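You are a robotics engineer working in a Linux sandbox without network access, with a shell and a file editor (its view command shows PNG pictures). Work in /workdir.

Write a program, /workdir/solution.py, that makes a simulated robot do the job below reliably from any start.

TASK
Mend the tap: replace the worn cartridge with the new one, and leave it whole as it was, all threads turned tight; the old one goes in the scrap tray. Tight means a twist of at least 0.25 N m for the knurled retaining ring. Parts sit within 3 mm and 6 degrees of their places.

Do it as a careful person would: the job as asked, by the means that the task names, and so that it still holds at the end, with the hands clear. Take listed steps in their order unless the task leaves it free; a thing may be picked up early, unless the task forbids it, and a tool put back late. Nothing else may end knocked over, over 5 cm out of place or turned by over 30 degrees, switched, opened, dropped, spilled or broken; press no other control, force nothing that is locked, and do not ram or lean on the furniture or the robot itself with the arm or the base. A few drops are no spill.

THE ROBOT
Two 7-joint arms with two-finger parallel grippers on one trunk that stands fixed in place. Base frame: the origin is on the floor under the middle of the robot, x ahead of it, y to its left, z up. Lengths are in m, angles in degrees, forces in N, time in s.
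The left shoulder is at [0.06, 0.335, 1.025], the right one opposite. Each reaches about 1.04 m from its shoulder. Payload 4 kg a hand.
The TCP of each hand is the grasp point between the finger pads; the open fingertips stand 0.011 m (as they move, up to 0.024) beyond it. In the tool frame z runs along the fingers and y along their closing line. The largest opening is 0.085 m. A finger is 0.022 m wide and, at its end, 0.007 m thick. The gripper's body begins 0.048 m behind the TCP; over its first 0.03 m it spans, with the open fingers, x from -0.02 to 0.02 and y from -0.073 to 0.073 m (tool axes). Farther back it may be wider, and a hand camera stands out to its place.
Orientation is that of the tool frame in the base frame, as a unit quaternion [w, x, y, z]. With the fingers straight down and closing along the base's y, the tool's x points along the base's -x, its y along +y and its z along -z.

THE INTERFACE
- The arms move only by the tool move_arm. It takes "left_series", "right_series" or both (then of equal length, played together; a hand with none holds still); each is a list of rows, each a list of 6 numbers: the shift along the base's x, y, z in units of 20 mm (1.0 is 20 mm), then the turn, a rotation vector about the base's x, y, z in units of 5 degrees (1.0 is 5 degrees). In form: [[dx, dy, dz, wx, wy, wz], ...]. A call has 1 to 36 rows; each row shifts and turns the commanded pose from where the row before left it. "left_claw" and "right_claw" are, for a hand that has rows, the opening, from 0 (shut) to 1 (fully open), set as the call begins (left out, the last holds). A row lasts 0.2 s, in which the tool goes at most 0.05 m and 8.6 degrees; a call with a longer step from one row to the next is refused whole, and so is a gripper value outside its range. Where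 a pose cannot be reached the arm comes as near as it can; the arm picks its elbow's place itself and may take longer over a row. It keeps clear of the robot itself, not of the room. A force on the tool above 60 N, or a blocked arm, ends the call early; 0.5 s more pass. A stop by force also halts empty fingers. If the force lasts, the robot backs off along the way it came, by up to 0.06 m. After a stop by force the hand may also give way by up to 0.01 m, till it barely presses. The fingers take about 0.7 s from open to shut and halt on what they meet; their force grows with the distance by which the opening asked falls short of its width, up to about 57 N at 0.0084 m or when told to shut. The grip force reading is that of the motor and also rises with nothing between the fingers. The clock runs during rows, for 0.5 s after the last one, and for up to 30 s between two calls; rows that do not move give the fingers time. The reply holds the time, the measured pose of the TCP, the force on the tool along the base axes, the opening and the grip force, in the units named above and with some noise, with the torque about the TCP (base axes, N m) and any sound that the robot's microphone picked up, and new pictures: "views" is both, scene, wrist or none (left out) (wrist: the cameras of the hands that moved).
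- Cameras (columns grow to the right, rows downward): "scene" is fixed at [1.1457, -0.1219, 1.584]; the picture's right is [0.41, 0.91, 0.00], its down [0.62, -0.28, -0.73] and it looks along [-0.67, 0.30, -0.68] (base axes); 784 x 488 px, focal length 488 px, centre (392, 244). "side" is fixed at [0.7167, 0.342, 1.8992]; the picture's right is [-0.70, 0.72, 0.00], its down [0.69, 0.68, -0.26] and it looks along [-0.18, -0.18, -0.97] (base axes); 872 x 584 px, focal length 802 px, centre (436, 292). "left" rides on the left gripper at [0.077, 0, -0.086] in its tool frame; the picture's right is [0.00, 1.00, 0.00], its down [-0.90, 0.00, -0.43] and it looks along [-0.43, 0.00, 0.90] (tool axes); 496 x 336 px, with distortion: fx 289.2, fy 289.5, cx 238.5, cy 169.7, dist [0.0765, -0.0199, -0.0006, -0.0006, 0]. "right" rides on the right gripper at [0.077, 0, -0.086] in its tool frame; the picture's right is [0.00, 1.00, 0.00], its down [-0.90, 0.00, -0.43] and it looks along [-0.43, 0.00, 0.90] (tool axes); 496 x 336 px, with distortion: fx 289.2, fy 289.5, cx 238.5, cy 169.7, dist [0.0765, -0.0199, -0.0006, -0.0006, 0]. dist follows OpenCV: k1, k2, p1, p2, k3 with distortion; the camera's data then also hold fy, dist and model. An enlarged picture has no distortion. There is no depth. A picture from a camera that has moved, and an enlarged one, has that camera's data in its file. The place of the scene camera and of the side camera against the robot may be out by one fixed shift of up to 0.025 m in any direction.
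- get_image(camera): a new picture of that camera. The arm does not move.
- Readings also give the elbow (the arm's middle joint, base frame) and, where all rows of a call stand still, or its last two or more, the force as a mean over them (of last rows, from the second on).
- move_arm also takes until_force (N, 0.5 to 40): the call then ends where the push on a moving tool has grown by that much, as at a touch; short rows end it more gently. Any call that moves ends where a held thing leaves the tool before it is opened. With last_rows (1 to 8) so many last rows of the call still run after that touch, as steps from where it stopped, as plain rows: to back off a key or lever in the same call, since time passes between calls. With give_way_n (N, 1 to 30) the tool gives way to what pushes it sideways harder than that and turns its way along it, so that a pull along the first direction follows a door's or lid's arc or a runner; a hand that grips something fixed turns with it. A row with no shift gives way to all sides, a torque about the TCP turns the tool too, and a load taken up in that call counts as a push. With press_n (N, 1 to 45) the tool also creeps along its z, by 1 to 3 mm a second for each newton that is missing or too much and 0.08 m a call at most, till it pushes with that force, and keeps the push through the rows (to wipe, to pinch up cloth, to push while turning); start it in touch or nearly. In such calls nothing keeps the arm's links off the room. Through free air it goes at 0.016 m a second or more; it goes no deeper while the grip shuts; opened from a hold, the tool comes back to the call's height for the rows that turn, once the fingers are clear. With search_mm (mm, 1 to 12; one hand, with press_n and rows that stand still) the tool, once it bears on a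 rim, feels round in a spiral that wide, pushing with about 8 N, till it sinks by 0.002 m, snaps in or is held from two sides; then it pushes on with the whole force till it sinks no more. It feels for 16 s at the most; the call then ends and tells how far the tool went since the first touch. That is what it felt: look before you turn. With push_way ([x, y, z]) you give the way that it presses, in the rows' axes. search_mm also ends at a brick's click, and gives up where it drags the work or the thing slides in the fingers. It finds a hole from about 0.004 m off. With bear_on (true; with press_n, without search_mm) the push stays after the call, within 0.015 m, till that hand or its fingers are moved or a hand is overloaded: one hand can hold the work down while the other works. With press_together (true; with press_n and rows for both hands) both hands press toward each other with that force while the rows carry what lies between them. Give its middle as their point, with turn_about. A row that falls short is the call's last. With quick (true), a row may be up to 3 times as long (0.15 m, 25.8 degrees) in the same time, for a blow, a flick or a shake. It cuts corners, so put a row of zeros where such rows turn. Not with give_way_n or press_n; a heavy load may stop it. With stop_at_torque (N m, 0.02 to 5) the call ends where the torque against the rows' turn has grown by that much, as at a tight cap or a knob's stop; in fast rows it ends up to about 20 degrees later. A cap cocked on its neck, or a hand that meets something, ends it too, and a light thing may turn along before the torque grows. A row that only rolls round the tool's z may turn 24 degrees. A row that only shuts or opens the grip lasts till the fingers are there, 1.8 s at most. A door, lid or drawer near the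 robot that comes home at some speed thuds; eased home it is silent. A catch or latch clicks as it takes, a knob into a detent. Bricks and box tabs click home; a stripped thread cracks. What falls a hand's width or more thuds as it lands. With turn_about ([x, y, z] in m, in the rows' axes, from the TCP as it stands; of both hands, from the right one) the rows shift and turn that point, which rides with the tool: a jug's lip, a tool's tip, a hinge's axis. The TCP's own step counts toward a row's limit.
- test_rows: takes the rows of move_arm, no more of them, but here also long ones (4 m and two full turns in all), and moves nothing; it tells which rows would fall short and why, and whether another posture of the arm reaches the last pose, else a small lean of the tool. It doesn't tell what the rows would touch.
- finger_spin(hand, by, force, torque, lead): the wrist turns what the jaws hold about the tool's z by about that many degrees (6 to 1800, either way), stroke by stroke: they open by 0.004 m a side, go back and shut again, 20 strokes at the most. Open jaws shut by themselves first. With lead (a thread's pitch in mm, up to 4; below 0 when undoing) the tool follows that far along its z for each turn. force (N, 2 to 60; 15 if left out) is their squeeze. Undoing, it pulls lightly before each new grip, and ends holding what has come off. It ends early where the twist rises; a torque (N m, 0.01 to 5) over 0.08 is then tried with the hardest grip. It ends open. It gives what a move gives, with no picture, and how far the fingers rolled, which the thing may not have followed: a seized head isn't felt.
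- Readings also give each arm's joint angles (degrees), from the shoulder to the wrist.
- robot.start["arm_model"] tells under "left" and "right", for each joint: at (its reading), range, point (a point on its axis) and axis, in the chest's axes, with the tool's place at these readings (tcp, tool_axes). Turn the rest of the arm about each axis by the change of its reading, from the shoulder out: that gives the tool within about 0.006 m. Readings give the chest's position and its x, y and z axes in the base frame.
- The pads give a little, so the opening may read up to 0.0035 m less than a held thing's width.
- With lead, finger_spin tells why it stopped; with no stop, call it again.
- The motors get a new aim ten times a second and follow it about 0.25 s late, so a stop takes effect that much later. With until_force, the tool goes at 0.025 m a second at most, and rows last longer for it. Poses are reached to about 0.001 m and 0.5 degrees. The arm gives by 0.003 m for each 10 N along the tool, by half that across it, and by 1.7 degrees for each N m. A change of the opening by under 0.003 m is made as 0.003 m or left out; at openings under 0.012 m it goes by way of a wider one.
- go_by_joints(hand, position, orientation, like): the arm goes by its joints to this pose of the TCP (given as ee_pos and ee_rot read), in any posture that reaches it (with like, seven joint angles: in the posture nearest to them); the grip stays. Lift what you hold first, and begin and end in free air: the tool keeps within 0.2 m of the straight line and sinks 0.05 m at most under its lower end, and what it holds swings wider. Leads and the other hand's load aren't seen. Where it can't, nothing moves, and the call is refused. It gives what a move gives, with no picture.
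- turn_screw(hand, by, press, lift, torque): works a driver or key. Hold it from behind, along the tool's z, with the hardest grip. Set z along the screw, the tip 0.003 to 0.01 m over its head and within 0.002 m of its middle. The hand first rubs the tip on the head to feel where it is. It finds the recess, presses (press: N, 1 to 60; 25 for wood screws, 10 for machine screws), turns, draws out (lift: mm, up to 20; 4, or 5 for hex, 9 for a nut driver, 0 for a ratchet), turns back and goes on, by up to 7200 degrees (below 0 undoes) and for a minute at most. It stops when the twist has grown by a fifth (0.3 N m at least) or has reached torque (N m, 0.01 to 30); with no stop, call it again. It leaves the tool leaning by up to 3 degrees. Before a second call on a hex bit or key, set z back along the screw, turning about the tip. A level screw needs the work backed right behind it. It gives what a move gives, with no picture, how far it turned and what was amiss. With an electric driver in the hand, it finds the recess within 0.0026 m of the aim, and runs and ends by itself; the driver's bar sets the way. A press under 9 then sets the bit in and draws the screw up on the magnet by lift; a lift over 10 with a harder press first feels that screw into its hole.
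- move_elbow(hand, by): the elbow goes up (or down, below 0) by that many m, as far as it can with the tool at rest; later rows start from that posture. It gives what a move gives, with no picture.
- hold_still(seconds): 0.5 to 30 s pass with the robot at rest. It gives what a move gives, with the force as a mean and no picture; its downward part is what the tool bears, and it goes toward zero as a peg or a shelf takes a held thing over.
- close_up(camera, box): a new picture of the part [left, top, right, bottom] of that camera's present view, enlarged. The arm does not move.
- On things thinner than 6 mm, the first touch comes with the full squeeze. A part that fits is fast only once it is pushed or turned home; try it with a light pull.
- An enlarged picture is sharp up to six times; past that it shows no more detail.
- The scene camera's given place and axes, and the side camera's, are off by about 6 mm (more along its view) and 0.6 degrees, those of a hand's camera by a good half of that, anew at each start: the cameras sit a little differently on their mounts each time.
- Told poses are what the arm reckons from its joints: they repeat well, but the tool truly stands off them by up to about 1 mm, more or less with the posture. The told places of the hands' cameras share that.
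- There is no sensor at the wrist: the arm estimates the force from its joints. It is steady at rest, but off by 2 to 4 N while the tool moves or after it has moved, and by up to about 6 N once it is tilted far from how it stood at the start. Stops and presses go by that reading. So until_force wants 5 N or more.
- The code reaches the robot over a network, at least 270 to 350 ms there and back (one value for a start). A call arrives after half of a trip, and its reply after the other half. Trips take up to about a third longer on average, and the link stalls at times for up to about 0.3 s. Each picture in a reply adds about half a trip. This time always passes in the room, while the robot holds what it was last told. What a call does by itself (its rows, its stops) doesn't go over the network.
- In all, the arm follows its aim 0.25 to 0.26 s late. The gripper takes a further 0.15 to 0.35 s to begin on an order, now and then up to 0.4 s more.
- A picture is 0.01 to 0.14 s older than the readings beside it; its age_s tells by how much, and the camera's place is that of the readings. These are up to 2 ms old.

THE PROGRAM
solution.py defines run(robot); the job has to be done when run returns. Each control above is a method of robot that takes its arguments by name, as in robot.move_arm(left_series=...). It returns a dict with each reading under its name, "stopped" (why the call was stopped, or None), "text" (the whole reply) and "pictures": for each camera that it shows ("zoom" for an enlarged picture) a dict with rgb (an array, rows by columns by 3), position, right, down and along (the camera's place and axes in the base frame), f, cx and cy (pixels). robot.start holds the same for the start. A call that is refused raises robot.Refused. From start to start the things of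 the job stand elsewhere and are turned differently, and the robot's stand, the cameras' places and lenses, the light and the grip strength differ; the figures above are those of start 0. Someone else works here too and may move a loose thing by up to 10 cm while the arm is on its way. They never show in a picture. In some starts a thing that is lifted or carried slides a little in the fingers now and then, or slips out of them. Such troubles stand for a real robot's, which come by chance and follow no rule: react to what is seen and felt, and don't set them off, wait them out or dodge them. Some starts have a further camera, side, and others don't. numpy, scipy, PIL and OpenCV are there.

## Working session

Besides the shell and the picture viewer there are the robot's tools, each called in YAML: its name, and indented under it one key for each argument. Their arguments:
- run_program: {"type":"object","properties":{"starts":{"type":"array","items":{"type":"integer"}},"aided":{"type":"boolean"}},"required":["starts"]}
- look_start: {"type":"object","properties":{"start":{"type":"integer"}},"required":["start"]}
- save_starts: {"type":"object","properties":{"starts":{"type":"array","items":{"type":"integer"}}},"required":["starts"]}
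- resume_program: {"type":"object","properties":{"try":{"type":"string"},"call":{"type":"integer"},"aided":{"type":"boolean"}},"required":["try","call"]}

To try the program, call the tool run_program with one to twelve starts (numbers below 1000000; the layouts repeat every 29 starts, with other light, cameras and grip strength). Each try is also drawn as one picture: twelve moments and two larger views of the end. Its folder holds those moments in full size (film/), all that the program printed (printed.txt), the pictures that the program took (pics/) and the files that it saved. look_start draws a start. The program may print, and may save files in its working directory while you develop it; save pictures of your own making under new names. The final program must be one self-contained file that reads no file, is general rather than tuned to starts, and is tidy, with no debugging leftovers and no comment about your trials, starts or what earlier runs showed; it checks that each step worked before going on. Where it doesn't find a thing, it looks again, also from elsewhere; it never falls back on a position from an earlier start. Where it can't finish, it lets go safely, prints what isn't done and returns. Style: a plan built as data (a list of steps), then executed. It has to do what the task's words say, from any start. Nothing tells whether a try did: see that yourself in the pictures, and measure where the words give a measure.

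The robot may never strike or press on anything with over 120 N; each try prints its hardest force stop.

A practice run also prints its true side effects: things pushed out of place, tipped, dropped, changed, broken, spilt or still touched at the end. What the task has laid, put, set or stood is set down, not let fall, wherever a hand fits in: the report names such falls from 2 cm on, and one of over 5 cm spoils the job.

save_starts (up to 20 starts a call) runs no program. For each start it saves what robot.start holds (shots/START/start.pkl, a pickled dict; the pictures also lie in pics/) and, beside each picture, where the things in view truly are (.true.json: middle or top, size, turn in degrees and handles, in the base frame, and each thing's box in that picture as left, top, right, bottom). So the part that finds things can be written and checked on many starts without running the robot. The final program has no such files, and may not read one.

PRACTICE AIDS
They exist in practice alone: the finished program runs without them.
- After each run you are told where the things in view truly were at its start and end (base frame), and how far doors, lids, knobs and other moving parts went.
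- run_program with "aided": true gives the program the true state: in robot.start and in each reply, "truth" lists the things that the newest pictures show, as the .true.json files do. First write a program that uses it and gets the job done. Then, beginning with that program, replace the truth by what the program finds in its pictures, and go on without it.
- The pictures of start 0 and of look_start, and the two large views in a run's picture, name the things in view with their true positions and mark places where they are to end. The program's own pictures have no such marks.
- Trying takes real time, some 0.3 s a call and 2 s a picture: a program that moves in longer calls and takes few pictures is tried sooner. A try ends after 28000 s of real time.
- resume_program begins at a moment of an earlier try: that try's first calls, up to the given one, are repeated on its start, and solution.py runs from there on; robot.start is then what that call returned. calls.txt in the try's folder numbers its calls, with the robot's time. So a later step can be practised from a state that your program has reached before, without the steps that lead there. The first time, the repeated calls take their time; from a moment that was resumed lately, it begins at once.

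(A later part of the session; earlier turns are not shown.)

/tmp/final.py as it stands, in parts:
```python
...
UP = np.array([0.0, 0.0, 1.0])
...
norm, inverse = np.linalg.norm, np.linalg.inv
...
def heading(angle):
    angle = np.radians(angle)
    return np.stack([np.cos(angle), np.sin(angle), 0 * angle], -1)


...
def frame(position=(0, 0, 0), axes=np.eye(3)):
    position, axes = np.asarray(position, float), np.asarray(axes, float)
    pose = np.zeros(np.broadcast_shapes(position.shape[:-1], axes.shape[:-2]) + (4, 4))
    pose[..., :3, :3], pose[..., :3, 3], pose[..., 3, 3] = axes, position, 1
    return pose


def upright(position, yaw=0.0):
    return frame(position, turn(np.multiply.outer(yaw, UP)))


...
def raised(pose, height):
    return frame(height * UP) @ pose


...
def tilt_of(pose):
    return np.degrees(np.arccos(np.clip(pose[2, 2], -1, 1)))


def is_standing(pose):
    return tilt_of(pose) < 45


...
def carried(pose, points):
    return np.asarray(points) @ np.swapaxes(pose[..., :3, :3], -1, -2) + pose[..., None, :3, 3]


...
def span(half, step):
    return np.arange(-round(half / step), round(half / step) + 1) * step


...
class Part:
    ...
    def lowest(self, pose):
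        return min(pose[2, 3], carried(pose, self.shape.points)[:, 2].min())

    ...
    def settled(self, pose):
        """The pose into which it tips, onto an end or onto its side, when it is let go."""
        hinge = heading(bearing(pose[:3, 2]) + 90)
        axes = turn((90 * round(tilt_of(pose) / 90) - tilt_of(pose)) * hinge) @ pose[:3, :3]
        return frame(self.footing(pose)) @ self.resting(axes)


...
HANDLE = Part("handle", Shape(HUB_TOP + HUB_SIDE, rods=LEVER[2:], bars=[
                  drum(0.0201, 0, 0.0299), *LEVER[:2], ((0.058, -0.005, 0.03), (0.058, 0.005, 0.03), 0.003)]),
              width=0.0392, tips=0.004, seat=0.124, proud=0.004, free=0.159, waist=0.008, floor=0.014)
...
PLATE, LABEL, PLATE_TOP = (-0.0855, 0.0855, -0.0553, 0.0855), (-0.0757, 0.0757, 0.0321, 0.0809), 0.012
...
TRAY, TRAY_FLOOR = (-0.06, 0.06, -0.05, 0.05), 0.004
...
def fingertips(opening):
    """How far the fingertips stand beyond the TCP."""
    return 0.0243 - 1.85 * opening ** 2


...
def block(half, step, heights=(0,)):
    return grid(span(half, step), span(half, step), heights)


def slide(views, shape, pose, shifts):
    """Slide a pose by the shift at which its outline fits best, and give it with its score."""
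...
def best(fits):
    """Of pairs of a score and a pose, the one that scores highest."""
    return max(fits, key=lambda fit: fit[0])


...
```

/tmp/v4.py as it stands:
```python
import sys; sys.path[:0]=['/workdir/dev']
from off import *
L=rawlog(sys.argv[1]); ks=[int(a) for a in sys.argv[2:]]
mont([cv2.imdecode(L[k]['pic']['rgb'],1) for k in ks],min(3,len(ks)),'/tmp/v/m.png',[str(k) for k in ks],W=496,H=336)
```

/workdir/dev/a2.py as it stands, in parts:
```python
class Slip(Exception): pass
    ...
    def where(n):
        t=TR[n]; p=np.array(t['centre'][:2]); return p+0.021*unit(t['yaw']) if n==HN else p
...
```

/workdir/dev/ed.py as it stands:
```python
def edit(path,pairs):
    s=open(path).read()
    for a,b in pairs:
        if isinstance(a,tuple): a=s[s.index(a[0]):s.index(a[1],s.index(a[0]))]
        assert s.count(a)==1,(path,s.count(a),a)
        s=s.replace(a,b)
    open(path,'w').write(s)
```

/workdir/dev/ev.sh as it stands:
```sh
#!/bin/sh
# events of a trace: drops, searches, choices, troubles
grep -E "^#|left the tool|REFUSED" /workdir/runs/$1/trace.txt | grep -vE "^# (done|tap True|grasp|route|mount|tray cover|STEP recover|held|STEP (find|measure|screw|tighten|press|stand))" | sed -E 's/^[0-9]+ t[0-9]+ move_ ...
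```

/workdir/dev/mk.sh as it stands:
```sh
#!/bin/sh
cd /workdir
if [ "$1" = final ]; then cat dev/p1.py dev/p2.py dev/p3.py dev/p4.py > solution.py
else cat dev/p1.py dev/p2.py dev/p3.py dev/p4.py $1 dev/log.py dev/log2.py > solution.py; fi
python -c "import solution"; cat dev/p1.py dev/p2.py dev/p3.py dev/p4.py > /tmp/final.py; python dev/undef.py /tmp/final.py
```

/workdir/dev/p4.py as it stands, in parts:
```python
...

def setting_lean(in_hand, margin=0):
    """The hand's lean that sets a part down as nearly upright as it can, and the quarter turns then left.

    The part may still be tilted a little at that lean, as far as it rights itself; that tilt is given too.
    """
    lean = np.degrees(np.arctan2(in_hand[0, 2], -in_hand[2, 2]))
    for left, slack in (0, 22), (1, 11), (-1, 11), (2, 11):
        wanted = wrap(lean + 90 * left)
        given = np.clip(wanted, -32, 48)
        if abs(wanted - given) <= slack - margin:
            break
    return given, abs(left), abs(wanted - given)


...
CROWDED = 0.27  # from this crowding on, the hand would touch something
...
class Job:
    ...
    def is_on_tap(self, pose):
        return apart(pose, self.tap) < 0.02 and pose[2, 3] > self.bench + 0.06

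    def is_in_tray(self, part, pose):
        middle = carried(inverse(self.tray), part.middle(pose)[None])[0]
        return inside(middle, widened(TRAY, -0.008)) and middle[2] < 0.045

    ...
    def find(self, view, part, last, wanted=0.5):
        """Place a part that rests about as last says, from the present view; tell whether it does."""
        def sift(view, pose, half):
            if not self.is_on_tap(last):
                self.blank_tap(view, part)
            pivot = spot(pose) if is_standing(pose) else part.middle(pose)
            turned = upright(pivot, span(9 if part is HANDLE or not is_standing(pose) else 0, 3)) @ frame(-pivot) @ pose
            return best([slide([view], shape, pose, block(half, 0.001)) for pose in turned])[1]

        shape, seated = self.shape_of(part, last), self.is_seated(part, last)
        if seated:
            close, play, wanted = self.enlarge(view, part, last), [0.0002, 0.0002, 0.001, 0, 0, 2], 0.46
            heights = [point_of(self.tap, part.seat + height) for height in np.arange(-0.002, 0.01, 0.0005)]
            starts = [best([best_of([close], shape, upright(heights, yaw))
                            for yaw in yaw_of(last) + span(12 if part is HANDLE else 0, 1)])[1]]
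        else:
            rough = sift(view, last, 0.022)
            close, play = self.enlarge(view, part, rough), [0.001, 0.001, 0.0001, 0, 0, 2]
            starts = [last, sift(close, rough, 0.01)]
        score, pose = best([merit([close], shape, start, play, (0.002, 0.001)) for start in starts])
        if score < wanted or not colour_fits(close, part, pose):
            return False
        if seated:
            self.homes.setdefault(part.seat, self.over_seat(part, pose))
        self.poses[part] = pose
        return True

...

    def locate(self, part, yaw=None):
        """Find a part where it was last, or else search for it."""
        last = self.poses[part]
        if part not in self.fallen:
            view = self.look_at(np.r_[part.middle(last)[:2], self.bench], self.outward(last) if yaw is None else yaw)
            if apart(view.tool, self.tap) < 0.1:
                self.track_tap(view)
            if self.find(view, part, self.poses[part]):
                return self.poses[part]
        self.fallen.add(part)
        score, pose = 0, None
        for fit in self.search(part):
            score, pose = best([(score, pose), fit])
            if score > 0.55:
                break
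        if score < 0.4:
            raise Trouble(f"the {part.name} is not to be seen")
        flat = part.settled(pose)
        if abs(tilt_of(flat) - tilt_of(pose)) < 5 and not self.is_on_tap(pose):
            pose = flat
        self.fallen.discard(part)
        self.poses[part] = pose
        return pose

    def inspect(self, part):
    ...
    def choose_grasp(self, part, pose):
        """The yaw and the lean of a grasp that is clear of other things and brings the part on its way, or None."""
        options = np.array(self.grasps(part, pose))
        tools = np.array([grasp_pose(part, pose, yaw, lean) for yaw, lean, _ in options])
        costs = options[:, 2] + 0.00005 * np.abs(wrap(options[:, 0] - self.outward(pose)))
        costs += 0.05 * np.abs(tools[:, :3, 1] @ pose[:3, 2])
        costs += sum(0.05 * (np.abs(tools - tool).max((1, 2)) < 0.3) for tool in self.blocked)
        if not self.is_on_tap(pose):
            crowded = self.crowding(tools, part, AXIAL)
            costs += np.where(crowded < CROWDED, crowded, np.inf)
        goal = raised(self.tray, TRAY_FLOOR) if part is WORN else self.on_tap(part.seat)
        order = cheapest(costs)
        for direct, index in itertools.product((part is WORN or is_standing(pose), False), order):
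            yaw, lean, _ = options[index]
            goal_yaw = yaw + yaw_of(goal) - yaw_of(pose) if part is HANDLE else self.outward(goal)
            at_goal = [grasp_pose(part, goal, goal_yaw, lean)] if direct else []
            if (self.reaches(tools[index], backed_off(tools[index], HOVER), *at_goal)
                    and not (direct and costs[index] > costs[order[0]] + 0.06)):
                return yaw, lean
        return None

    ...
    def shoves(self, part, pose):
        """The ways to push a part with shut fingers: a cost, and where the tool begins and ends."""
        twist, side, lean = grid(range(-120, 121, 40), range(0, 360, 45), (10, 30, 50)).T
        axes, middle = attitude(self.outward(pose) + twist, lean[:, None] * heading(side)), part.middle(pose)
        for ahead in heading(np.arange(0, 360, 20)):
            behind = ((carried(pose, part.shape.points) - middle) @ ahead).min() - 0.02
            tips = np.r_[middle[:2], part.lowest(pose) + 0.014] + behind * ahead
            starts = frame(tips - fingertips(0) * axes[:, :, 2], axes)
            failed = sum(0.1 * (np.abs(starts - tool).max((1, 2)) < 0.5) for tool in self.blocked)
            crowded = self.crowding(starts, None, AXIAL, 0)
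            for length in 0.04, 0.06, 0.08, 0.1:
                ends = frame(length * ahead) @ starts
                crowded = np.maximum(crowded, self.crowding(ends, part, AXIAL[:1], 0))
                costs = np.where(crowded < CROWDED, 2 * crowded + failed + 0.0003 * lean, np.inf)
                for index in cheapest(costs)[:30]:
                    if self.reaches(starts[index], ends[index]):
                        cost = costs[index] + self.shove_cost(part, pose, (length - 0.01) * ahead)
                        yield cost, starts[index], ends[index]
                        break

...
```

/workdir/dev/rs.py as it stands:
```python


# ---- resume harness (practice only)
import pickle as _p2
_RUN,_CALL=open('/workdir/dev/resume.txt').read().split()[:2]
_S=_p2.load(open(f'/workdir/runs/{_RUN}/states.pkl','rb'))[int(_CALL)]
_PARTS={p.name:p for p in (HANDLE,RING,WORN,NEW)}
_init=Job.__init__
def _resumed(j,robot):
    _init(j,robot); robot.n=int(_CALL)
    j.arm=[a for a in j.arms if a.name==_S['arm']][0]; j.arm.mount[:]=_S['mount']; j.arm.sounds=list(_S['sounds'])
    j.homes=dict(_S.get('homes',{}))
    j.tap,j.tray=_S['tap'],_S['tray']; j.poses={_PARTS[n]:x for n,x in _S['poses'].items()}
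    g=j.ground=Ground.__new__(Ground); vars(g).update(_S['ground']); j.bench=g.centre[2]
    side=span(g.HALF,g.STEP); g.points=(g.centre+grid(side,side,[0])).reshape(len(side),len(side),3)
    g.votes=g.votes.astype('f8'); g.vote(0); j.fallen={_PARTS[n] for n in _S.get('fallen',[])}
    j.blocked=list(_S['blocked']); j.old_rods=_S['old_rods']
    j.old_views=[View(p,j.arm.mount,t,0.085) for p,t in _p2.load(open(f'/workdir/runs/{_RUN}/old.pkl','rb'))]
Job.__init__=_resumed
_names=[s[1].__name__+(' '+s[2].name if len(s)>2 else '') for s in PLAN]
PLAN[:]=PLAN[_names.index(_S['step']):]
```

```bash
cd /workdir; sh dev/ev.sh 035_start35 140 | sed -E 's/\[\([0-9].*$//; s/inland.*crowd/crowd/' | grep -v "^STEP" | head -80; grep -B4 "met something" runs/035_start35/trace.txt | grep force | cut -c1-200 | head -24
```

```text
make_out handle at [0.116, 0.013] 0.56 35s tilt 89.6 err [-0.5, 0.9, 2.8] true tilt 90 yaw err 0.2 
choice handle [0.11, 0.025, 0.022] twist -17 lean 50 crowd 0.039
pin  handle [0.53] tilt 90.0 err [-1.7, 1.3, 2.6] true tilt 90 yaw err -0.3 
pull the handle off: the fingers met something on their way to the handle
find handle [0.28] None 
make_out handle at [0.114, 0.011] 0.54 36s tilt 89.5 err [-0.4, 0.9, 3.4] true tilt 90 yaw err -0.3 
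make_out handle at [0.074, 0.041] 0.34 43s tilt 92.0 err [-2.7, -11.7, 2.2] true tilt 90 yaw err -1.1 
make_out handle at [0.16, 0.031] 0.53 44s tilt 89.8 err [0.2, 0.3, -0.0] true tilt 90 yaw err -0.0 
choice handle [0.11, 0.024, 0.022] twist -16 lean 50 crowd 0.042
pin  handle [0.52] tilt 90.0 err [-1.3, 0.9, 3.2] true tilt 90 yaw err -0.5 
pull the handle off: the fingers met something on their way to the handle
find handle [0.28] None 
make_out handle at [0.114, 0.009] 0.54 37s tilt 89.5 err [-0.0, -0.1, 2.0] true tilt 90 yaw err -0.0 
make_out handle at [0.074, 0.039] 0.31 45s tilt 91.1 err [-2.3, -9.3, 8.5] true tilt 90 yaw err -2.1 
make_out handle at [0.16, 0.029] 0.53 43s tilt 89.9 err [0.4, -0.6, -1.6] true tilt 90 yaw err 0.2 
choice handle [0.109, 0.023, 0.021] twist -15 lean 50 crowd 0.044
SHOVED handle
make_out handle at [0.104, 0.003] 0.55 35s tilt 89.8 err [0.3, -0.2, -0.1] true tilt 90 yaw err 0.5 
make_out handle at [0.062, 0.032] 0.51 48s tilt 88.4 err [0.1, 0.6, -0.4] true tilt 90 yaw err 0.7 
choice handle [0.093, 0.015, 0.02] twist -16 lean 50 crowd 0.073
pin  handle [0.55] tilt 90.0 err [-0.8, 0.2, -0.1] true tilt 90 yaw err 0.3 
pull the handle off: the fingers met something on their way to the handle
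find handle [0.54] None 
make_out handle at [0.104, -0.0] 0.55 38s tilt 89.7 err [-0.1, 0.7, 3.1] true tilt 90 yaw err 0.5 
choice handle [0.092, 0.01, 0.022] twist -15 lean 50 crowd 0.079
pin  handle [0.51] tilt 90.0 err [-0.7, 1.2, 3.1] true tilt 90 yaw err 0.7 
pull the handle off: the fingers met something on their way to the handle
find handle [0.55] None 
make_out handle at [0.104, -0.002] 0.62 35s tilt 89.7 err [-0.1, -0.1, 0.3] true tilt 90 yaw err 0.0 
choice handle [0.091, 0.008, 0.02] twist -14 lean 50 crowd 0.078
SHOVED handle
make_out handle at [0.102, -0.006] 0.59 39s tilt 89.8 err [-0.7, 0.0, 0.3] true tilt 90 yaw err 0.2 
choice handle [0.091, 0.004, 0.02] twist -5 lean 46 crowd 0.072
pin  handle [0.58] tilt 90.0 err [-1.7, -0.0, 0.4] true tilt 90 yaw err 0.2 
pull the handle off: the fingers met something on their way to the handle
find handle [0.35] None 
make_out handle at [0.104, -0.008] 0.60 35s tilt 89.9 err [-0.0, 0.8, -4.0] true tilt 90 yaw err -0.1 
choice handle [0.09, 0.001, 0.017] twist -8 lean 46 crowd 0.094
pin  handle [0.48] tilt 90.0 err [-1.1, 1.0, -4.0] true tilt 90 yaw err -0.2 
pull the handle off: the fingers met something on their way to the handle
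find handle [0.47] None 
make_out handle at [0.102, -0.008] 0.61 38s tilt 89.9 err [-0.6, 0.1, -0.7] true tilt 90 yaw err -0.2 
choice handle [0.089, -0.001, 0.019] twist -8 lean 46 crowd 0.103
SHOVED handle
make_out handle at [0.102, -0.01] 0.63 37s tilt 89.7 err [-0.5, 0.0, -0.6] true tilt 90 yaw err 0.6 
choice handle [0.09, -0.003, 0.019] twist -5 lean 50 crowd 0.091
pin  handle [0.4] tilt 90.0 err [-1.3, 0.3, -0.6] true tilt 90 yaw err 1.0 
pull the handle off: the fingers met something on their way to the handle
find handle [0.6] tilt 90.0 err [0.1, -0.2, -0.6] true tilt 90 yaw err 0.8 
choice handle [0.09, -0.004, 0.019] twist -5 lean 50 crowd 0.095
pin  handle [0.43] tilt 90.0 err [-0.8, -0.2, -0.5] true tilt 90 yaw err 0.6 
pull the handle off: the fingers met something on their way to the handle
find handle [0.62] tilt 90.0 err [-0.7, 0.9, -0.6] true tilt 90 yaw err 0.8 
choice handle [0.089, -0.004, 0.02] twist -5 lean 50 crowd 0.097
SHOVED handle
make_out handle at [0.102, -0.014] 0.56 37s tilt 90.2 err [-0.2, 0.1, -1.6] true tilt 90 yaw err 0.7 
choice handle [0.089, -0.008, 0.019] twist -4 lean 50 crowd 0.119
pin  handle [0.37] tilt 90.0 err [-1.2, 0.5, -1.6] true tilt 90 yaw err 0.9 
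pull the handle off: the fingers met something on their way to the handle
find handle [0.59] tilt 90.0 err [-0.0, -0.5, -1.5] true tilt 90 yaw err 1.0 
choice handle [0.089, -0.008, 0.019] twist -4 lean 50 crowd 0.120
pin  handle [0.51] tilt 90.0 err [-1.0, 0.1, -1.6] true tilt 90 yaw err 0.8 
pull the handle off: the fingers met something on their way to the handle
find handle [0.57] tilt 90.0 err [0.1, -0.5, -1.5] true tilt 90 yaw err 1.0 
choice handle [0.089, -0.007, 0.019] twist -4 lean -14 crowd 0.103
SHOVED handle
make_out handle at [0.102, -0.015] 0.61 33s tilt 89.9 err [0.1, 0.1, -0.8] true tilt 90 yaw err -0.3 
choice handle [0.091, -0.011, 0.019] twist -3 lean -14 crowd 0.063
pin  handle [0.58] tilt 90.0 err [0.1, -0.4, -1.1] true tilt 90 yaw err 1.7 
place handle tilt 90 crowd 0.000
find handle [0.54] tilt 90.0 err [0.8, 0.2, 3.9] true tilt 90 yaw err 2.0 
find handle [0.55] tilt 90.0 err [0.7, 0.4, 3.8] true tilt 90 yaw err 1.8 
choice handle [0.281, 0.001, 0.02] twist 0 lean 54 crowd 0.000
pin  handle [0.52] tilt 90.0 err [-1.1, -0.3, 3.5] true tilt 90 yaw err 0.3 
place handle tilt 4 crowd 0.002
find handle [0.52] tilt 0.0 err [1.8, 4.6, -0.3] true tilt 0 yaw err 14.3 
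find ring [0.63] tilt 0.0 err [1.0, -0.2, 1.5] true tilt 0 over seat 2.0
pin  ring [0.65] tilt 0.0 err [0.8, -0.2, 1.1] true tilt 0 over seat 1.6
place ring tilt 0 crowd 0.000
find ring [0.76] tilt 0.0 err [-0.0, 0.3, -0.1] true tilt 0 
90 t218 move_arm force=7 series=[30.0, -6.0, -25.7, 0.0, -0.0, -0.0] -> [0.5603, 0.3972, 0.8984] y168.9 l49.8 F[2.2, 1.2, 4.8] Tz-0.25 w0.0611 g1 j3 23 
91 t219 move_arm force=7 series=[14.0, -2.3, -13.9, 0.2, -0.2, -0.1] -> [0.5599, 0.3976, 0.8983] y168.9 l50.0 F[1.7, 1.4, 5.7] Tz-0.24 w0.0611 g1 j3 23 
158 t400 move_arm force=7 series=[30.1, -5.6, -25.7, 0.0, 0.0, -0.0] -> [0.562, 0.3969, 0.8982] y169.5 l50.1 F[3.0, 0.7, 2.9] Tz-0.20 w0.0611 g0 j3 27 
159 t401 move_arm force=7 series=[13.4, -2.5, -13.8, 0.2, 0.0, 0.1] -> [0.5617, 0.3966, 0.898] y169.5 l50.2 F[2.2, 0.6, 3.8] Tz-0.12 w0.0611 g1 j3 27 
279 t734 move_arm force=7 series=[30.0, -6.2, -25.7, -0.0, 0.0, 0.0] -> [0.5728, 0.3802, 0.8983] y167.9 l50.3 F[2.8, 1.4, 2.2] Tz-0.13 w0.0611 g0 j3 20 
280 t735 move_arm force=7 series=[11.6, -2.1, -13.5, 0.3, 0.2, 0.5] -> [0.5748, 0.3801, 0.8981] y167.9 l50.4 F[2.3, 1.1, 3.1] Tz-0.07 w0.0611 g1 j3 20 
330 t849 move_arm force=7 series=[30.0, -6.0, -25.7, -0.0, 0.0, 0.0] -> [0.5787, 0.3796, 0.8983] y168.6 l50.1 F[2.8, 1.4, 3.2] Tz-0.26 w0.0611 g0 j3 17 
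331 t851 move_arm force=7 series=[11.5, -2.9, -13.7, 0.1, 0.1, 0.2] -> [0.5789, 0.3795, 0.8983] y168.7 l50.0 F[2.5, 1.3, 3.9] Tz-0.27 w0.0617 g0 j3 17 
424 t1078 move_arm force=7 series=[28.8, -0.4, -27.8, -0.0, 0.0, 0.0] -> [0.5831, 0.3765, 0.899] y178.9 l46.1 F[1.7, 0.2, 2.7] Tz0.08 w0.0611 g1 j3 26 
425 t1080 move_arm force=7 series=[11.0, -0.5, -13.3, -0.1, 0.1, 0.3] -> [0.5832, 0.3766, 0.899] y178.9 l46.2 F[1.3, 0.1, 2.4] Tz0.03 w0.0611 g1 j3 26 
473 t1190 move_arm force=7 series=[28.7, -2.1, -27.8, -0.0, -0.0, 0.0] -> [0.5872, 0.3744, 0.8989] y176.0 l46.3 F[2.1, -0.1, 2.5] Tz0.15 w0.0611 g1 j3 25 
474 t1192 move_arm force=7 series=[10.9, 0.4, -13.4, 0.2, 0.3, -0.2] -> [0.5874, 0.3749, 0.8988] y176.1 l46.3 F[2.5, 0.1, 4.2] Tz0.06 w0.0611 g1 j3 25 
567 t1417 move_arm force=7 series=[30.6, -0.5, -25.7, 0.0, 0.0, 0.0] -> [0.5875, 0.3756, 0.898] y179.1 l50.1 F[0.8, 1.0, 3.6] Tz-0.36 w0.0620 g0 j3 26 
568 t1418 move_arm force=7 series=[13.5, -0.3, -13.4, 0.4, 0.1, 0.1] -> [0.5875, 0.3754, 0.8979] y179.1 l50.1 F[0.8, 0.8, 2.8] Tz-0.27 w0.0620 g0 j3 26 
582 t1444 move_arm force=7 series=[30.6, -0.8, -25.7, -0.0, 0.0, 0.0] -> [0.5876, 0.3744, 0.8986] y178.2 l50.2 F[1.1, 0.1, 1.5] Tz-0.17 w0.0611 g1 j3 37 
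583 t1445 move_arm force=7 series=[14.0, 0.5, -13.9, -0.2, 0.2, 0.3] -> [0.5876, 0.3743, 0.8985] y178.2 l50.3 F[2.3, -0.3, 1.9] Tz-0.15 w0.0611 g0 j3 37 
641 t1579 move_arm force=7 series=[30.6, -0.0, -25.7, 0.0, 0.0, 0.0] -> [0.5869, 0.3748, 0.8982] y-180.0 l50.2 F[0.6, 0.3, 1.0] Tz-0.04 w0.0611 g0 j3 32 
642 t1580 move_arm force=7 series=[17.8, 0.7, -13.3, 0.2, 0.2, 0.0] -> [0.5871, 0.3749, 0.8981] y179.9 l50.1 F[1.3, 0.1, 1.7] Tz0.03 w0.0611 g0 j3 32 
655 t1605 move_arm force=7 series=[30.6, -0.1, -25.7, 0.0, 0.0, -0.0] -> [0.5771, 0.3763, 0.9078] y-179.9 l49.7 F[0.3, 0.7, -2.2] Tz-0.13 w0.0611 g0 j3 45 
656 t1606 move_arm force=7 series=[27.9, -1.2, -22.8, -0.6, -0.3, -0.6] -> [0.58, 0.3757, 0.9048] y-179.9 l49.7 F[0.5, 0.1, -2.9] Tz-0.14 w0.0611 g0 j3 45 
```

```bash
cd /workdir; grep -nE -B9 "SHOVED" runs/035_start35/trace.txt | cut -c1-190 | head -44; grep -E "^(8[4-9]|9[0-2]) " runs/035_start35/trace.txt | cut -c1-200
```

```text
189-# make_out handle at [0.16, 0.029] 0.53 43s [0.5964, 0.3905, 0.8686] tilt 89.9 err [0.4, -0.6, -1.6] true tilt 90 yaw err 0.2 [(0.53, 89), (0.28, 88), (0.27, 146)]
190-# choice handle [0.109, 0.023, 0.021] twist -15 lean 50 crowd 0.044
191-220 t576 move_elbo by=0.2 -> [0.528, 0.4745, 1.0792] y-49.3 l15.1 F[1.4, 1.4, -0.1] Tz0.02 w0.0853 g0 j3 36 ['left hand out of reach, approached as far as the arm can: row 1']
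192-221 t579 move_arm series=[-11.5, 5.5, -14.5, 7.3, -57.9, -69.9] claw=0.0 -> [0.5155, 0.4802, 1.0645] y-134.2 l50.2 F[3.6, 3.1, 0.3] Tz-0.55 w0.0000 g49 j3 17 
193-222 t581 move_arm series=[0.0, -0.0, -148.0, 0.0, -0.0, -0.0] -> [0.5154, 0.4792, 0.9164] y-134.1 l50.1 F[2.5, 3.4, 0.7] Tz-0.49 w0.0000 g48 j3 15 
194-223 t585 move_arm force=7 series=[32.5, -32.5, -38.6, 0.0, 0.0, 0.0] -> [0.5489, 0.4471, 0.8781] y-134.3 l50.1 F[0.9, 3.9, 1.7] Tz-0.41 w0.0000 g49 j3 12 
195-224 t589 move_arm force=7 series=[6.9, -39.4, 0.0, 0.0, -0.0, -0.0] -> [0.5554, 0.4073, 0.8776] y-134.3 l50.1 F[0.7, 4.0, 0.2] Tz-0.27 w0.0000 g49 j3 10 
196-225 t592 move_arm series=[-6.9, 39.4, 0.0, -0.0, 0.0, 0.0] -> [0.5479, 0.447, 0.8777] y-134.3 l50.1 F[2.7, 2.8, 0.0] Tz-0.56 w0.0000 g49 j3 12 
197-226 t594 move_arm series=[-32.5, 32.5, 38.6, 0.0, 0.0, 0.0] -> [0.5157, 0.4797, 0.9163] y-134.3 l50.1 F[2.5, 2.6, -0.4] Tz-0.44 w0.0000 g49 j3 15 
198:# SHOVED handle
--
364-# choice handle [0.091, 0.008, 0.02] twist -14 lean 50 crowd 0.078
365-374 t956 move_arm series=[-66.2, -99.1, -15.0, 38.2, -30.0, -71.5] claw=0.0 -> [0.4981, 0.3226, 1.0649] y-136.1 l30.0 F[2.2, 1.7, 0.3] Tz-0.09 w0.0000 g32 j3 28 
366-375 t958 move_arm series=[0.0, 0.0, -129.0, -0.0, 0.0, 0.0] -> [0.4973, 0.3229, 0.9346] y-136.0 l29.7 F[1.6, -0.8, 1.1] Tz0.09 w0.0000 g32 j3 22 
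367-376 t962 move_arm force=7 series=[30.0, -0.0, -52.0, 0.0, -0.0, -0.0] -> [0.5248, 0.323, 0.8884] y-136.0 l29.7 F[1.0, -0.2, 1.7] Tz0.05 w0.0000 g32 j3 6 
368-377 t964 move_arm force=7 series=[3.9, -0.5, -4.6, -0.1, -0.3, -0.1] -> [0.5247, 0.323, 0.8883] y-136.0 l29.7 F[1.1, -0.2, 1.7] Tz0.02 w0.0000 g32 j3 6 
369-378 t965 move_arm series=[0.0, 0.0, 3.0, 0.0, 0.0, 0.0] -> [0.5246, 0.3232, 0.8911] y-136.0 l29.8 F[1.4, -0.2, -0.3] Tz0.06 w0.0000 g32 j3 7 
370-379 t968 move_arm force=7 series=[34.6, 25.2, 0.0, -0.1, -0.3, -0.1] -> [0.559, 0.348, 0.8908] y-136.1 l30.3 F[0.4, -1.9, 0.3] Tz0.19 w0.0000 g32 j3 4 
371-380 t971 move_arm series=[-34.6, -25.2, 0.0, 0.1, 0.3, 0.1] -> [0.5249, 0.3234, 0.8916] y-136.1 l30.3 F[3.0, -0.1, 1.3] Tz-0.03 w0.0000 g32 j3 6 
372-381 t974 move_arm series=[-29.7, -0.1, 52.1, 0.0, 0.0, -0.0] -> [0.4955, 0.3235, 0.9435] y-136.0 l30.0 F[1.7, 0.2, -1.5] Tz0.01 w0.0000 g32 j3 24 
373:# SHOVED handle
--
526-# choice handle [0.089, -0.001, 0.019] twist -8 lean 46 crowd 0.103
527-517 t1298 move_arm series=[-65.1, -52.2, -15.0, 33.8, -89.1, -131.8] claw=0.0 -> [0.5054, 0.3674, 1.0654] y144.3 l50.1 F[2.4, 4.4, 1.0] Tz-0.53 w0.0000 g46 j3 12 
528-518 t1300 move_arm series=[-0.0, 0.0, -148.3, 0.0, -0.0, -0.0] -> [0.5051, 0.3665, 0.9168] y143.7 l50.0 F[1.4, 2.9, 2.0] Tz-0.24 w0.0000 g45 j3 11 
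529-519 t1304 move_arm force=7 series=[32.5, -32.5, -38.6, -0.0, 0.0, 0.0] -> [0.5327, 0.3407, 0.886] y143.7 l50.0 F[0.6, 3.2, 1.4] Tz-0.25 w0.0000 g45 j3 8 
530-520 t1305 move_arm force=7 series=[5.8, -5.6, -8.2, -0.1, 0.1, 0.0] -> [0.5326, 0.3408, 0.886] y143.7 l50.0 F[0.4, 3.0, 1.0] Tz-0.26 w0.0000 g46 j3 8 
531-521 t1306 move_arm series=[0.0, 0.0, 3.0, 0.0, 0.0, 0.0] -> [0.5324, 0.3404, 0.889] y143.7 l50.0 F[1.7, 2.7, 0.0] Tz-0.42 w0.0000 g45 j3 9 
532-522 t1310 move_arm force=7 series=[36.5, 20.0, 0.0, -0.1, 0.1, 0.0] -> [0.5684, 0.3606, 0.8893] y143.7 l50.1 F[0.2, 2.3, 1.6] Tz-0.35 w0.0000 g46 j3 9 
533-523 t1312 move_arm series=[-36.5, -20.0, 0.0, 0.1, -0.1, -0.0] -> [0.532, 0.3406, 0.8887] y143.7 l50.0 F[2.3, 5.0, 0.3] Tz-0.65 w0.0000 g46 j3 8 
534-524 t1314 move_arm series=[-32.6, 32.4, 38.6, 0.0, -0.0, -0.0] -> [0.4995, 0.373, 0.9271] y143.7 l50.0 F[2.1, 2.8, 0.0] Tz-0.28 w0.0000 g45 j3 12 
535:# SHOVED handle
--
617-# choice handle [0.089, -0.004, 0.02] twist -5 lean 50 crowd 0.097
618-591 t1464 move_arm series=[-87.7, 9.5, 0.0, -23.8, -46.9, -35.1] claw=0.0 -> [0.5097, 0.3695, 1.064] y144.2 l49.6 F[3.0, 2.0, 0.4] Tz-0.46 w0.0000 g50 j3 -20 
619-592 t1466 move_arm series=[0.0, -0.0, -148.1, -0.0, 0.0, 0.0] -> [0.5106, 0.3694, 0.9155] y144.0 l49.7 F[0.9, 2.8, 1.2] Tz-0.36 w0.0000 g50 j3 -22 
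620-593 t1470 move_arm force=7 series=[32.5, -32.5, -38.6, -0.0, 0.0, 0.0] -> [0.5361, 0.3443, 0.8857] y144.2 l49.7 F[1.1, 3.3, 1.6] Tz-0.18 w0.0000 g49 j3 -25 
621-594 t1471 move_arm force=7 series=[7.0, -8.0, -7.6, -0.2, -0.2, -0.2] -> [0.5361, 0.3443, 0.8857] y144.2 l49.7 F[1.4, 3.5, 1.9] Tz-0.22 w0.0000 g50 j3 -25 
622-595 t1472 move_arm series=[0.0, 0.0, 3.0, 0.0, 0.0, 0.0] -> [0.5363, 0.3443, 0.8883] y144.2 l49.7 F[1.9, 3.9, 0.6] Tz-0.39 w0.0000 g49 j3 -25 
623-596 t1476 move_arm force=7 series=[37.6, 17.8, 0.0, -0.2, -0.2, -0.2] -> [0.5732, 0.3614, 0.8897] y144.1 l50.2 F[-0.5, 2.2, 1.6] Tz-0.08 w0.0000 g50 j3 -23 
624-597 t1479 move_arm series=[-37.1, -17.1, -1.0, 0.5, 0.1, 0.2] -> [0.5357, 0.3445, 0.8882] y144.2 l49.7 F[2.0, 3.4, 1.2] Tz-0.35 w0.0000 g50 j3 -25 
625-598 t1481 move_arm series=[-32.5, 32.3, 38.8, -0.0, 0.0, 0.0] -> [0.5032, 0.3772, 0.9276] y144.2 l49.7 F[1.0, 2.4, -0.4] Tz-0.25 w0.0000 g50 j3 -21 
626:# SHOVED handle
--
84 close_up left [pic 17]
85 t211 move_arm series=[-17.5, -29.7, -15.0, 66.3, -64.4, -110.2] claw=0.72 -> [0.5292, 0.4029, 1.0652] y169.4 l49.8 F[2.8, 2.0, 1.4] Tz-0.38 w0.0611 g0 j3 12 
86 t213 move_arm series=[-0.0, 0.0, -141.6, -0.0, 0.0, 0.0] -> [0.53, 0.4028, 0.9234] y169.5 l49.6 F[2.3, 0.6, 1.3] Tz-0.10 w0.0611 g0 j3 23 
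87 get_image left [pic 18]
88 close_up left [pic 19]
89 t215 move_arm series=[14.1, -2.2, -12.9, -0.0, 0.0, -0.5] -> [0.5441, 0.3998, 0.9101] y168.9 l49.7 F[1.8, 0.5, 0.9] Tz-0.18 w0.0611 g0 j3 23 
90 t218 move_arm force=7 series=[30.0, -6.0, -25.7, 0.0, -0.0, -0.0] -> [0.5603, 0.3972, 0.8984] y168.9 l49.8 F[2.2, 1.2, 4.8] Tz-0.25 w0.0611 g1 j3 23 
91 t219 move_arm force=7 series=[14.0, -2.3, -13.9, 0.2, -0.2, -0.1] -> [0.5599, 0.3976, 0.8983] y168.9 l50.0 F[1.7, 1.4, 5.7] Tz-0.24 w0.0611 g1 j3 23 
92 t221 move_arm series=[0.0, 0.0, 0.0, 0.0, 0.0, 0.0] claw=0.86 -> [0.5601, 0.3976, 0.8972] y169.0 l50.0 F[3.0, 0.5, 2.7] Tz-0.18 w0.0732 g0 j3 23 
```

```bash
cd /workdir; grep -E "pic (1[3-9]|4[0-9]|5[0-2])\]" runs/035_start35/trace.txt | cut -c1-50 | tr '\n' ';'; python /tmp/v4.py 035_start35 13 15 17 18 19 21
```

```text
78 close_up left [pic 13];80 get_image left [pic 14];81 close_up left [pic 15];83 get_image left [pic 16];84 close_up left [pic 17];87 get_image left [pic 18];88 close_up left [pic 19];135 get_image left [pic 40];136 close_up left [pic 41];138 get_image left [pic 42];139 close_up left [pic 43];141 get_image left [pic 44];142 close_up left [pic 45];144 get_image left [pic 46];145 close_up left [pic 47];148 get_image left [pic 48];149 close_up left [pic 49];151 get_image left [pic 50];152 close_up left [pic 51];155 get_image left [pic 52];
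```

View /tmp/v/m.png

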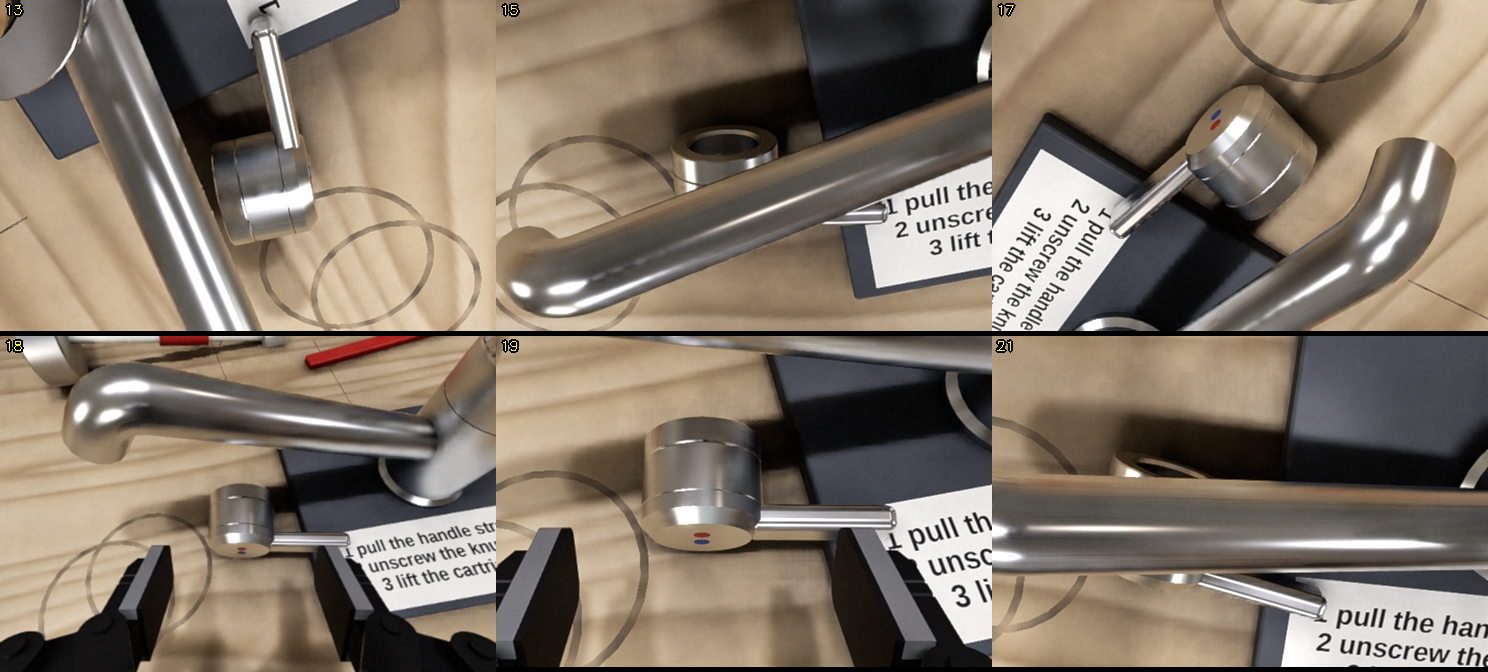

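```bash
cd /workdir/dev; python - <<'E'
from ed import edit
edit('p4.py',[
("def setting_lean(in_hand, margin=0):",'''def fouls(tools, part, pose):
    """Whether a finger, on its way to each of these poses, would strike what stands out from the part itself."""
    x, y, z = np.moveaxis(carried(inverse(tools) @ pose, part.shape.points), -1, 0)
    return ((abs(x) < 0.0132) & (abs(y) > part.width / 2 + 0.003) & (z < fingertips(part.width) - 0.003)).any(-1)


def setting_lean(in_hand, margin=0):'''),
("costs += np.where(crowded < CROWDED, crowded, np.inf)","costs += np.where((crowded > CROWDED) | fouls(tools, part, pose), np.inf, crowded)"),
("""        flat = part.settled(pose)
        if abs(tilt_of(flat) - tilt_of(pose)) < 5 and not self.is_on_tap(pose):
            pose = flat
        self.fallen.discard(part)
        self.poses[part] = pose
        return pose
""","""        self.fallen.discard(part)
        self.poses[part] = self.levelled(part, pose)
        return self.poses[part]
"""),
("    def locate(self, part, yaw=None):",'''    def levelled(self, part, pose):
        """A found pose, laid flat on the bench, the plate or the tray's floor if it is nearly so."""
        flat = part.settled(pose)
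        height = part.lowest(flat) - self.bench
        drop = height - (TRAY_FLOOR if self.is_in_tray(part, pose) else PLATE_TOP * (height > PLATE_TOP / 2))
        return raised(flat, -drop) if abs(tilt_of(flat) - tilt_of(pose)) < 5 and abs(drop) < 0.005 else pose

    def locate(self, part, yaw=None):'''),
("""            behind = ((carried(pose, part.shape.points) - middle) @ ahead).min() - 0.02
""","""            behind = (points @ ahead)[abs(points @ np.cross(UP, ahead)) < 0.018].min() - 0.02
"""),
("""        for ahead in heading(np.arange(0, 360, 20)):
            behind""","""        points = carried(pose, part.shape.points) - middle
        for ahead in heading(np.arange(0, 360, 20)):
            behind"""),
])
E
cd ..; grep -B3 "yaw err 14.3" runs/035_start35/trace.txt | cut -c1-150; grep -E "^# (STEP|find handle|pin  handle)" runs/035_start35/trace.txt | tail -14 | cut -c1-130
```

```text
753 t1812 move_arm series=[9.3, -39.4, 0.0, 25.4, 7.2, -0.0] claw=1.0 -> [0.6236, 0.5223, 1.0647] y-105.4 l0.2 F[-0.4, 0.5, 0.5] Tz0.11 w0.0853 g0 j3 
754 get_image left [pic 296]
755 close_up left [pic 297]
# find handle [0.52] [0.6068, 0.525, 0.8497] tilt 0.0 err [1.8, 4.6, -0.3] true tilt 0 yaw err 14.3 
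# STEP put_aside ring after call 755
# STEP scrap worn cartridge after call 816
# STEP set_on new cartridge after call 842
# STEP set_on ring after call 867
# STEP screw_down after call 892
# STEP tighten after call 909
# STEP set_on handle after call 942
# find handle [0.75] [0.6069, 0.5251, 0.8496] tilt 0.0 err [-0.1, 0.3, -0.4] true tilt 0 yaw err 1.0 
# pin  handle [0.69] [0.6067, 0.5251, 0.8495] tilt 0.0 err [-0.3, 0.3, -0.5] true tilt 0 yaw err 0.9 
# find handle [0.7] [0.5953, 0.2699, 0.9743] tilt 0.0 err [-0.7, -0.1, -0.7] true tilt 0 yaw err 0.2 over seat 0.6
# STEP press_home after call 967
# find handle [0.68] [0.5953, 0.2699, 0.9744] tilt 0.0 err [-0.8, -0.1, -0.6] true tilt 0 yaw err 0.2 over seat 0.7
# find handle [0.68] [0.5949, 0.2698, 0.9735] tilt 0.0 err [-0.1, -0.2, -0.5] true tilt 0 yaw err 0.2 over seat -0.2
# STEP stand_clear after call 995
```

```bash
cd /workdir/dev; python - <<'E'
from ed import edit
edit('p4.py',[
("        def sift(view, pose, half):","        def sift(view, pose, half, swing):"),
("""            turned = upright(pivot, span(9 if part is HANDLE or not is_standing(pose) else 0, 3)) @ frame(-pivot) @ pose
            return best([slide([view], shape, pose, block(half, 0.001)) for pose in turned])[1]
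""","""            yaws = span(swing if part is HANDLE or not is_standing(pose) else 0, 3)
            return best([slide([view], shape, start, block(half, 0.001))
                         for start in upright(pivot, yaws) @ frame(-pivot) @ pose])[1]
"""),
("rough = sift(view, last, 0.022)","rough = sift(view, last, 0.022, 36)"),
("sift(close, rough, 0.01)]","sift(close, rough, 0.01, 12)]"),
])
E
cd ..; sh dev/mk.sh dev/rs.py | tail -1; export OMP_NUM_THREADS=1; timeout 560 python dev/fb.py 034_start64 034_start65 034_start67 > /tmp/fb1.txt 2>&1 & timeout 560 python dev/fb.py 034_start68 034_start69 033_start61 033_start62 > /tmp/fb2.txt 2>&1; wait; cat /tmp/fb1.txt /tmp/fb2.txt | grep -E "^0|hand.*bench|Err"
```

```text
long lines []
034_start65 27 find handle 1  False 0.53 was 0.57 [-0.8  0.5 -1.8] -0.1
('hand', 'find', 'bench', 0) 6 score min 0.56 med 0.67 err max 2.5 yaw rms 1.3 max 1.6 t 0.4
('hand', 'find', 'bench', 1) 6 score min 0.53 med 0.66 err max 2.5 yaw rms 1.2 max 1.6 t 0.3
('hand', 'pin ', 'bench', 0) 5 score min 0.66 med 0.71 err max 2.2 yaw rms 0.9 max 1.5 t 0.4
('hand', 'pin ', 'bench', 1) 5 score min 0.67 med 0.71 err max 2.2 yaw rms 0.8 max 1.5 t 0.3
034_start68 240 find handle 0 on True 0.68 was 0.68 [-0.7 -0.9  1.2] -2.5
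034_start68 240 find handle 1 on True 0.68 was 0.68 [-0.7 -0.9  1.2] -2.5
('hand', 'find', 'bench', 0) 9 score min 0.62 med 0.69 err max 2.2 yaw rms 0.7 max 1.5 t 0.4
('hand', 'find', 'bench', 1) 9 score min 0.62 med 0.69 err max 2.2 yaw rms 0.7 max 1.5 t 0.4
('hand', 'pin ', 'bench', 0) 5 score min 0.64 med 0.69 err max 2.0 yaw rms 1.0 max 1.5 t 0.4
('hand', 'pin ', 'bench', 1) 5 score min 0.64 med 0.69 err max 2.0 yaw rms 1.0 max 1.5 t 0.4
```

resume_program:
  try: "032_start35"
  call: 50
  aided: true

```text
start 35: the program ran to its end; ended at 953 s after 367 calls; force stops 0; side effects: none; picture: runs/036_start35/film.png
truly, at the start (base frame, m): new cartridge middle [0.554, 0.126, 0.885], turned 150.0 degrees; knurled retaining ring middle [0.595, 0.27, 0.962], turned -90.0 degrees; mixer handle middle [0.595, 0.291, 0.991], turned -90.0 degrees; mixer tap scrap top [0.596, 0.015, 0.854], turned -82.0 degrees; scrap tray middle [0.596, 0.015, 0.864], turned -82.0 degrees; mixer tap middle [0.58, 0.321, 0.912], turned -90.0 degrees; vice jaw middle [0.82, -0.071, 0.931], slid to 0.03 (shut 0.0, open 0.06)
truly, at the end (base frame, m): new cartridge middle [0.595, 0.269, 0.963], turned 163.0 degrees; knurled retaining ring middle [0.595, 0.269, 0.962], turned -143.0 degrees; mixer handle middle [0.596, 0.29, 0.991], turned -93.0 degrees; worn cartridge middle [0.599, 0.017, 0.89], turned -113.0 degrees; mixer tap scrap top [0.596, 0.015, 0.854], turned -82.0 degrees
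truly, parts that move: vice jaw slides from 0 (shut) to 60 (open) mm: 30 at the start, 30 to 30 on the way, 30 at the end; handles drawer slides from 0 (shut) to 359 (open) mm: 0 at the start, 0 to 0 on the way, 0 at the end; appliance tester switch turns from 0 (shut) to 24 (open) degrees: -0 at the start, -0 to -0 on the way, -0 at the end; appliance test button slides from 0 (shut) to 4 (open) mm: -0 at the start, -0 to -0 on the way, -0 at the end; vice handle turns from 0 (shut) to 3600 (open) degrees: 1800 at the start, 1800 to 1800 on the way, 1800 at the end; heat gun switch turns from 0 (shut) to 24 (open) degrees: -0 at the start, -0 to -0 on the way, -0 at the end; abrasives drawer slides from 0 (shut) to 359 (open) mm: 0 at the start, 0 to 0 on the way, 0 at the end; palm sander switch turns from 0 (shut) to 24 (open) degrees: 0 at the start, 0 to 0 on the way, 0 at the end
set the ring on: the ring is no longer where it was seen
the ring holds a twist of 0.52 N m
```

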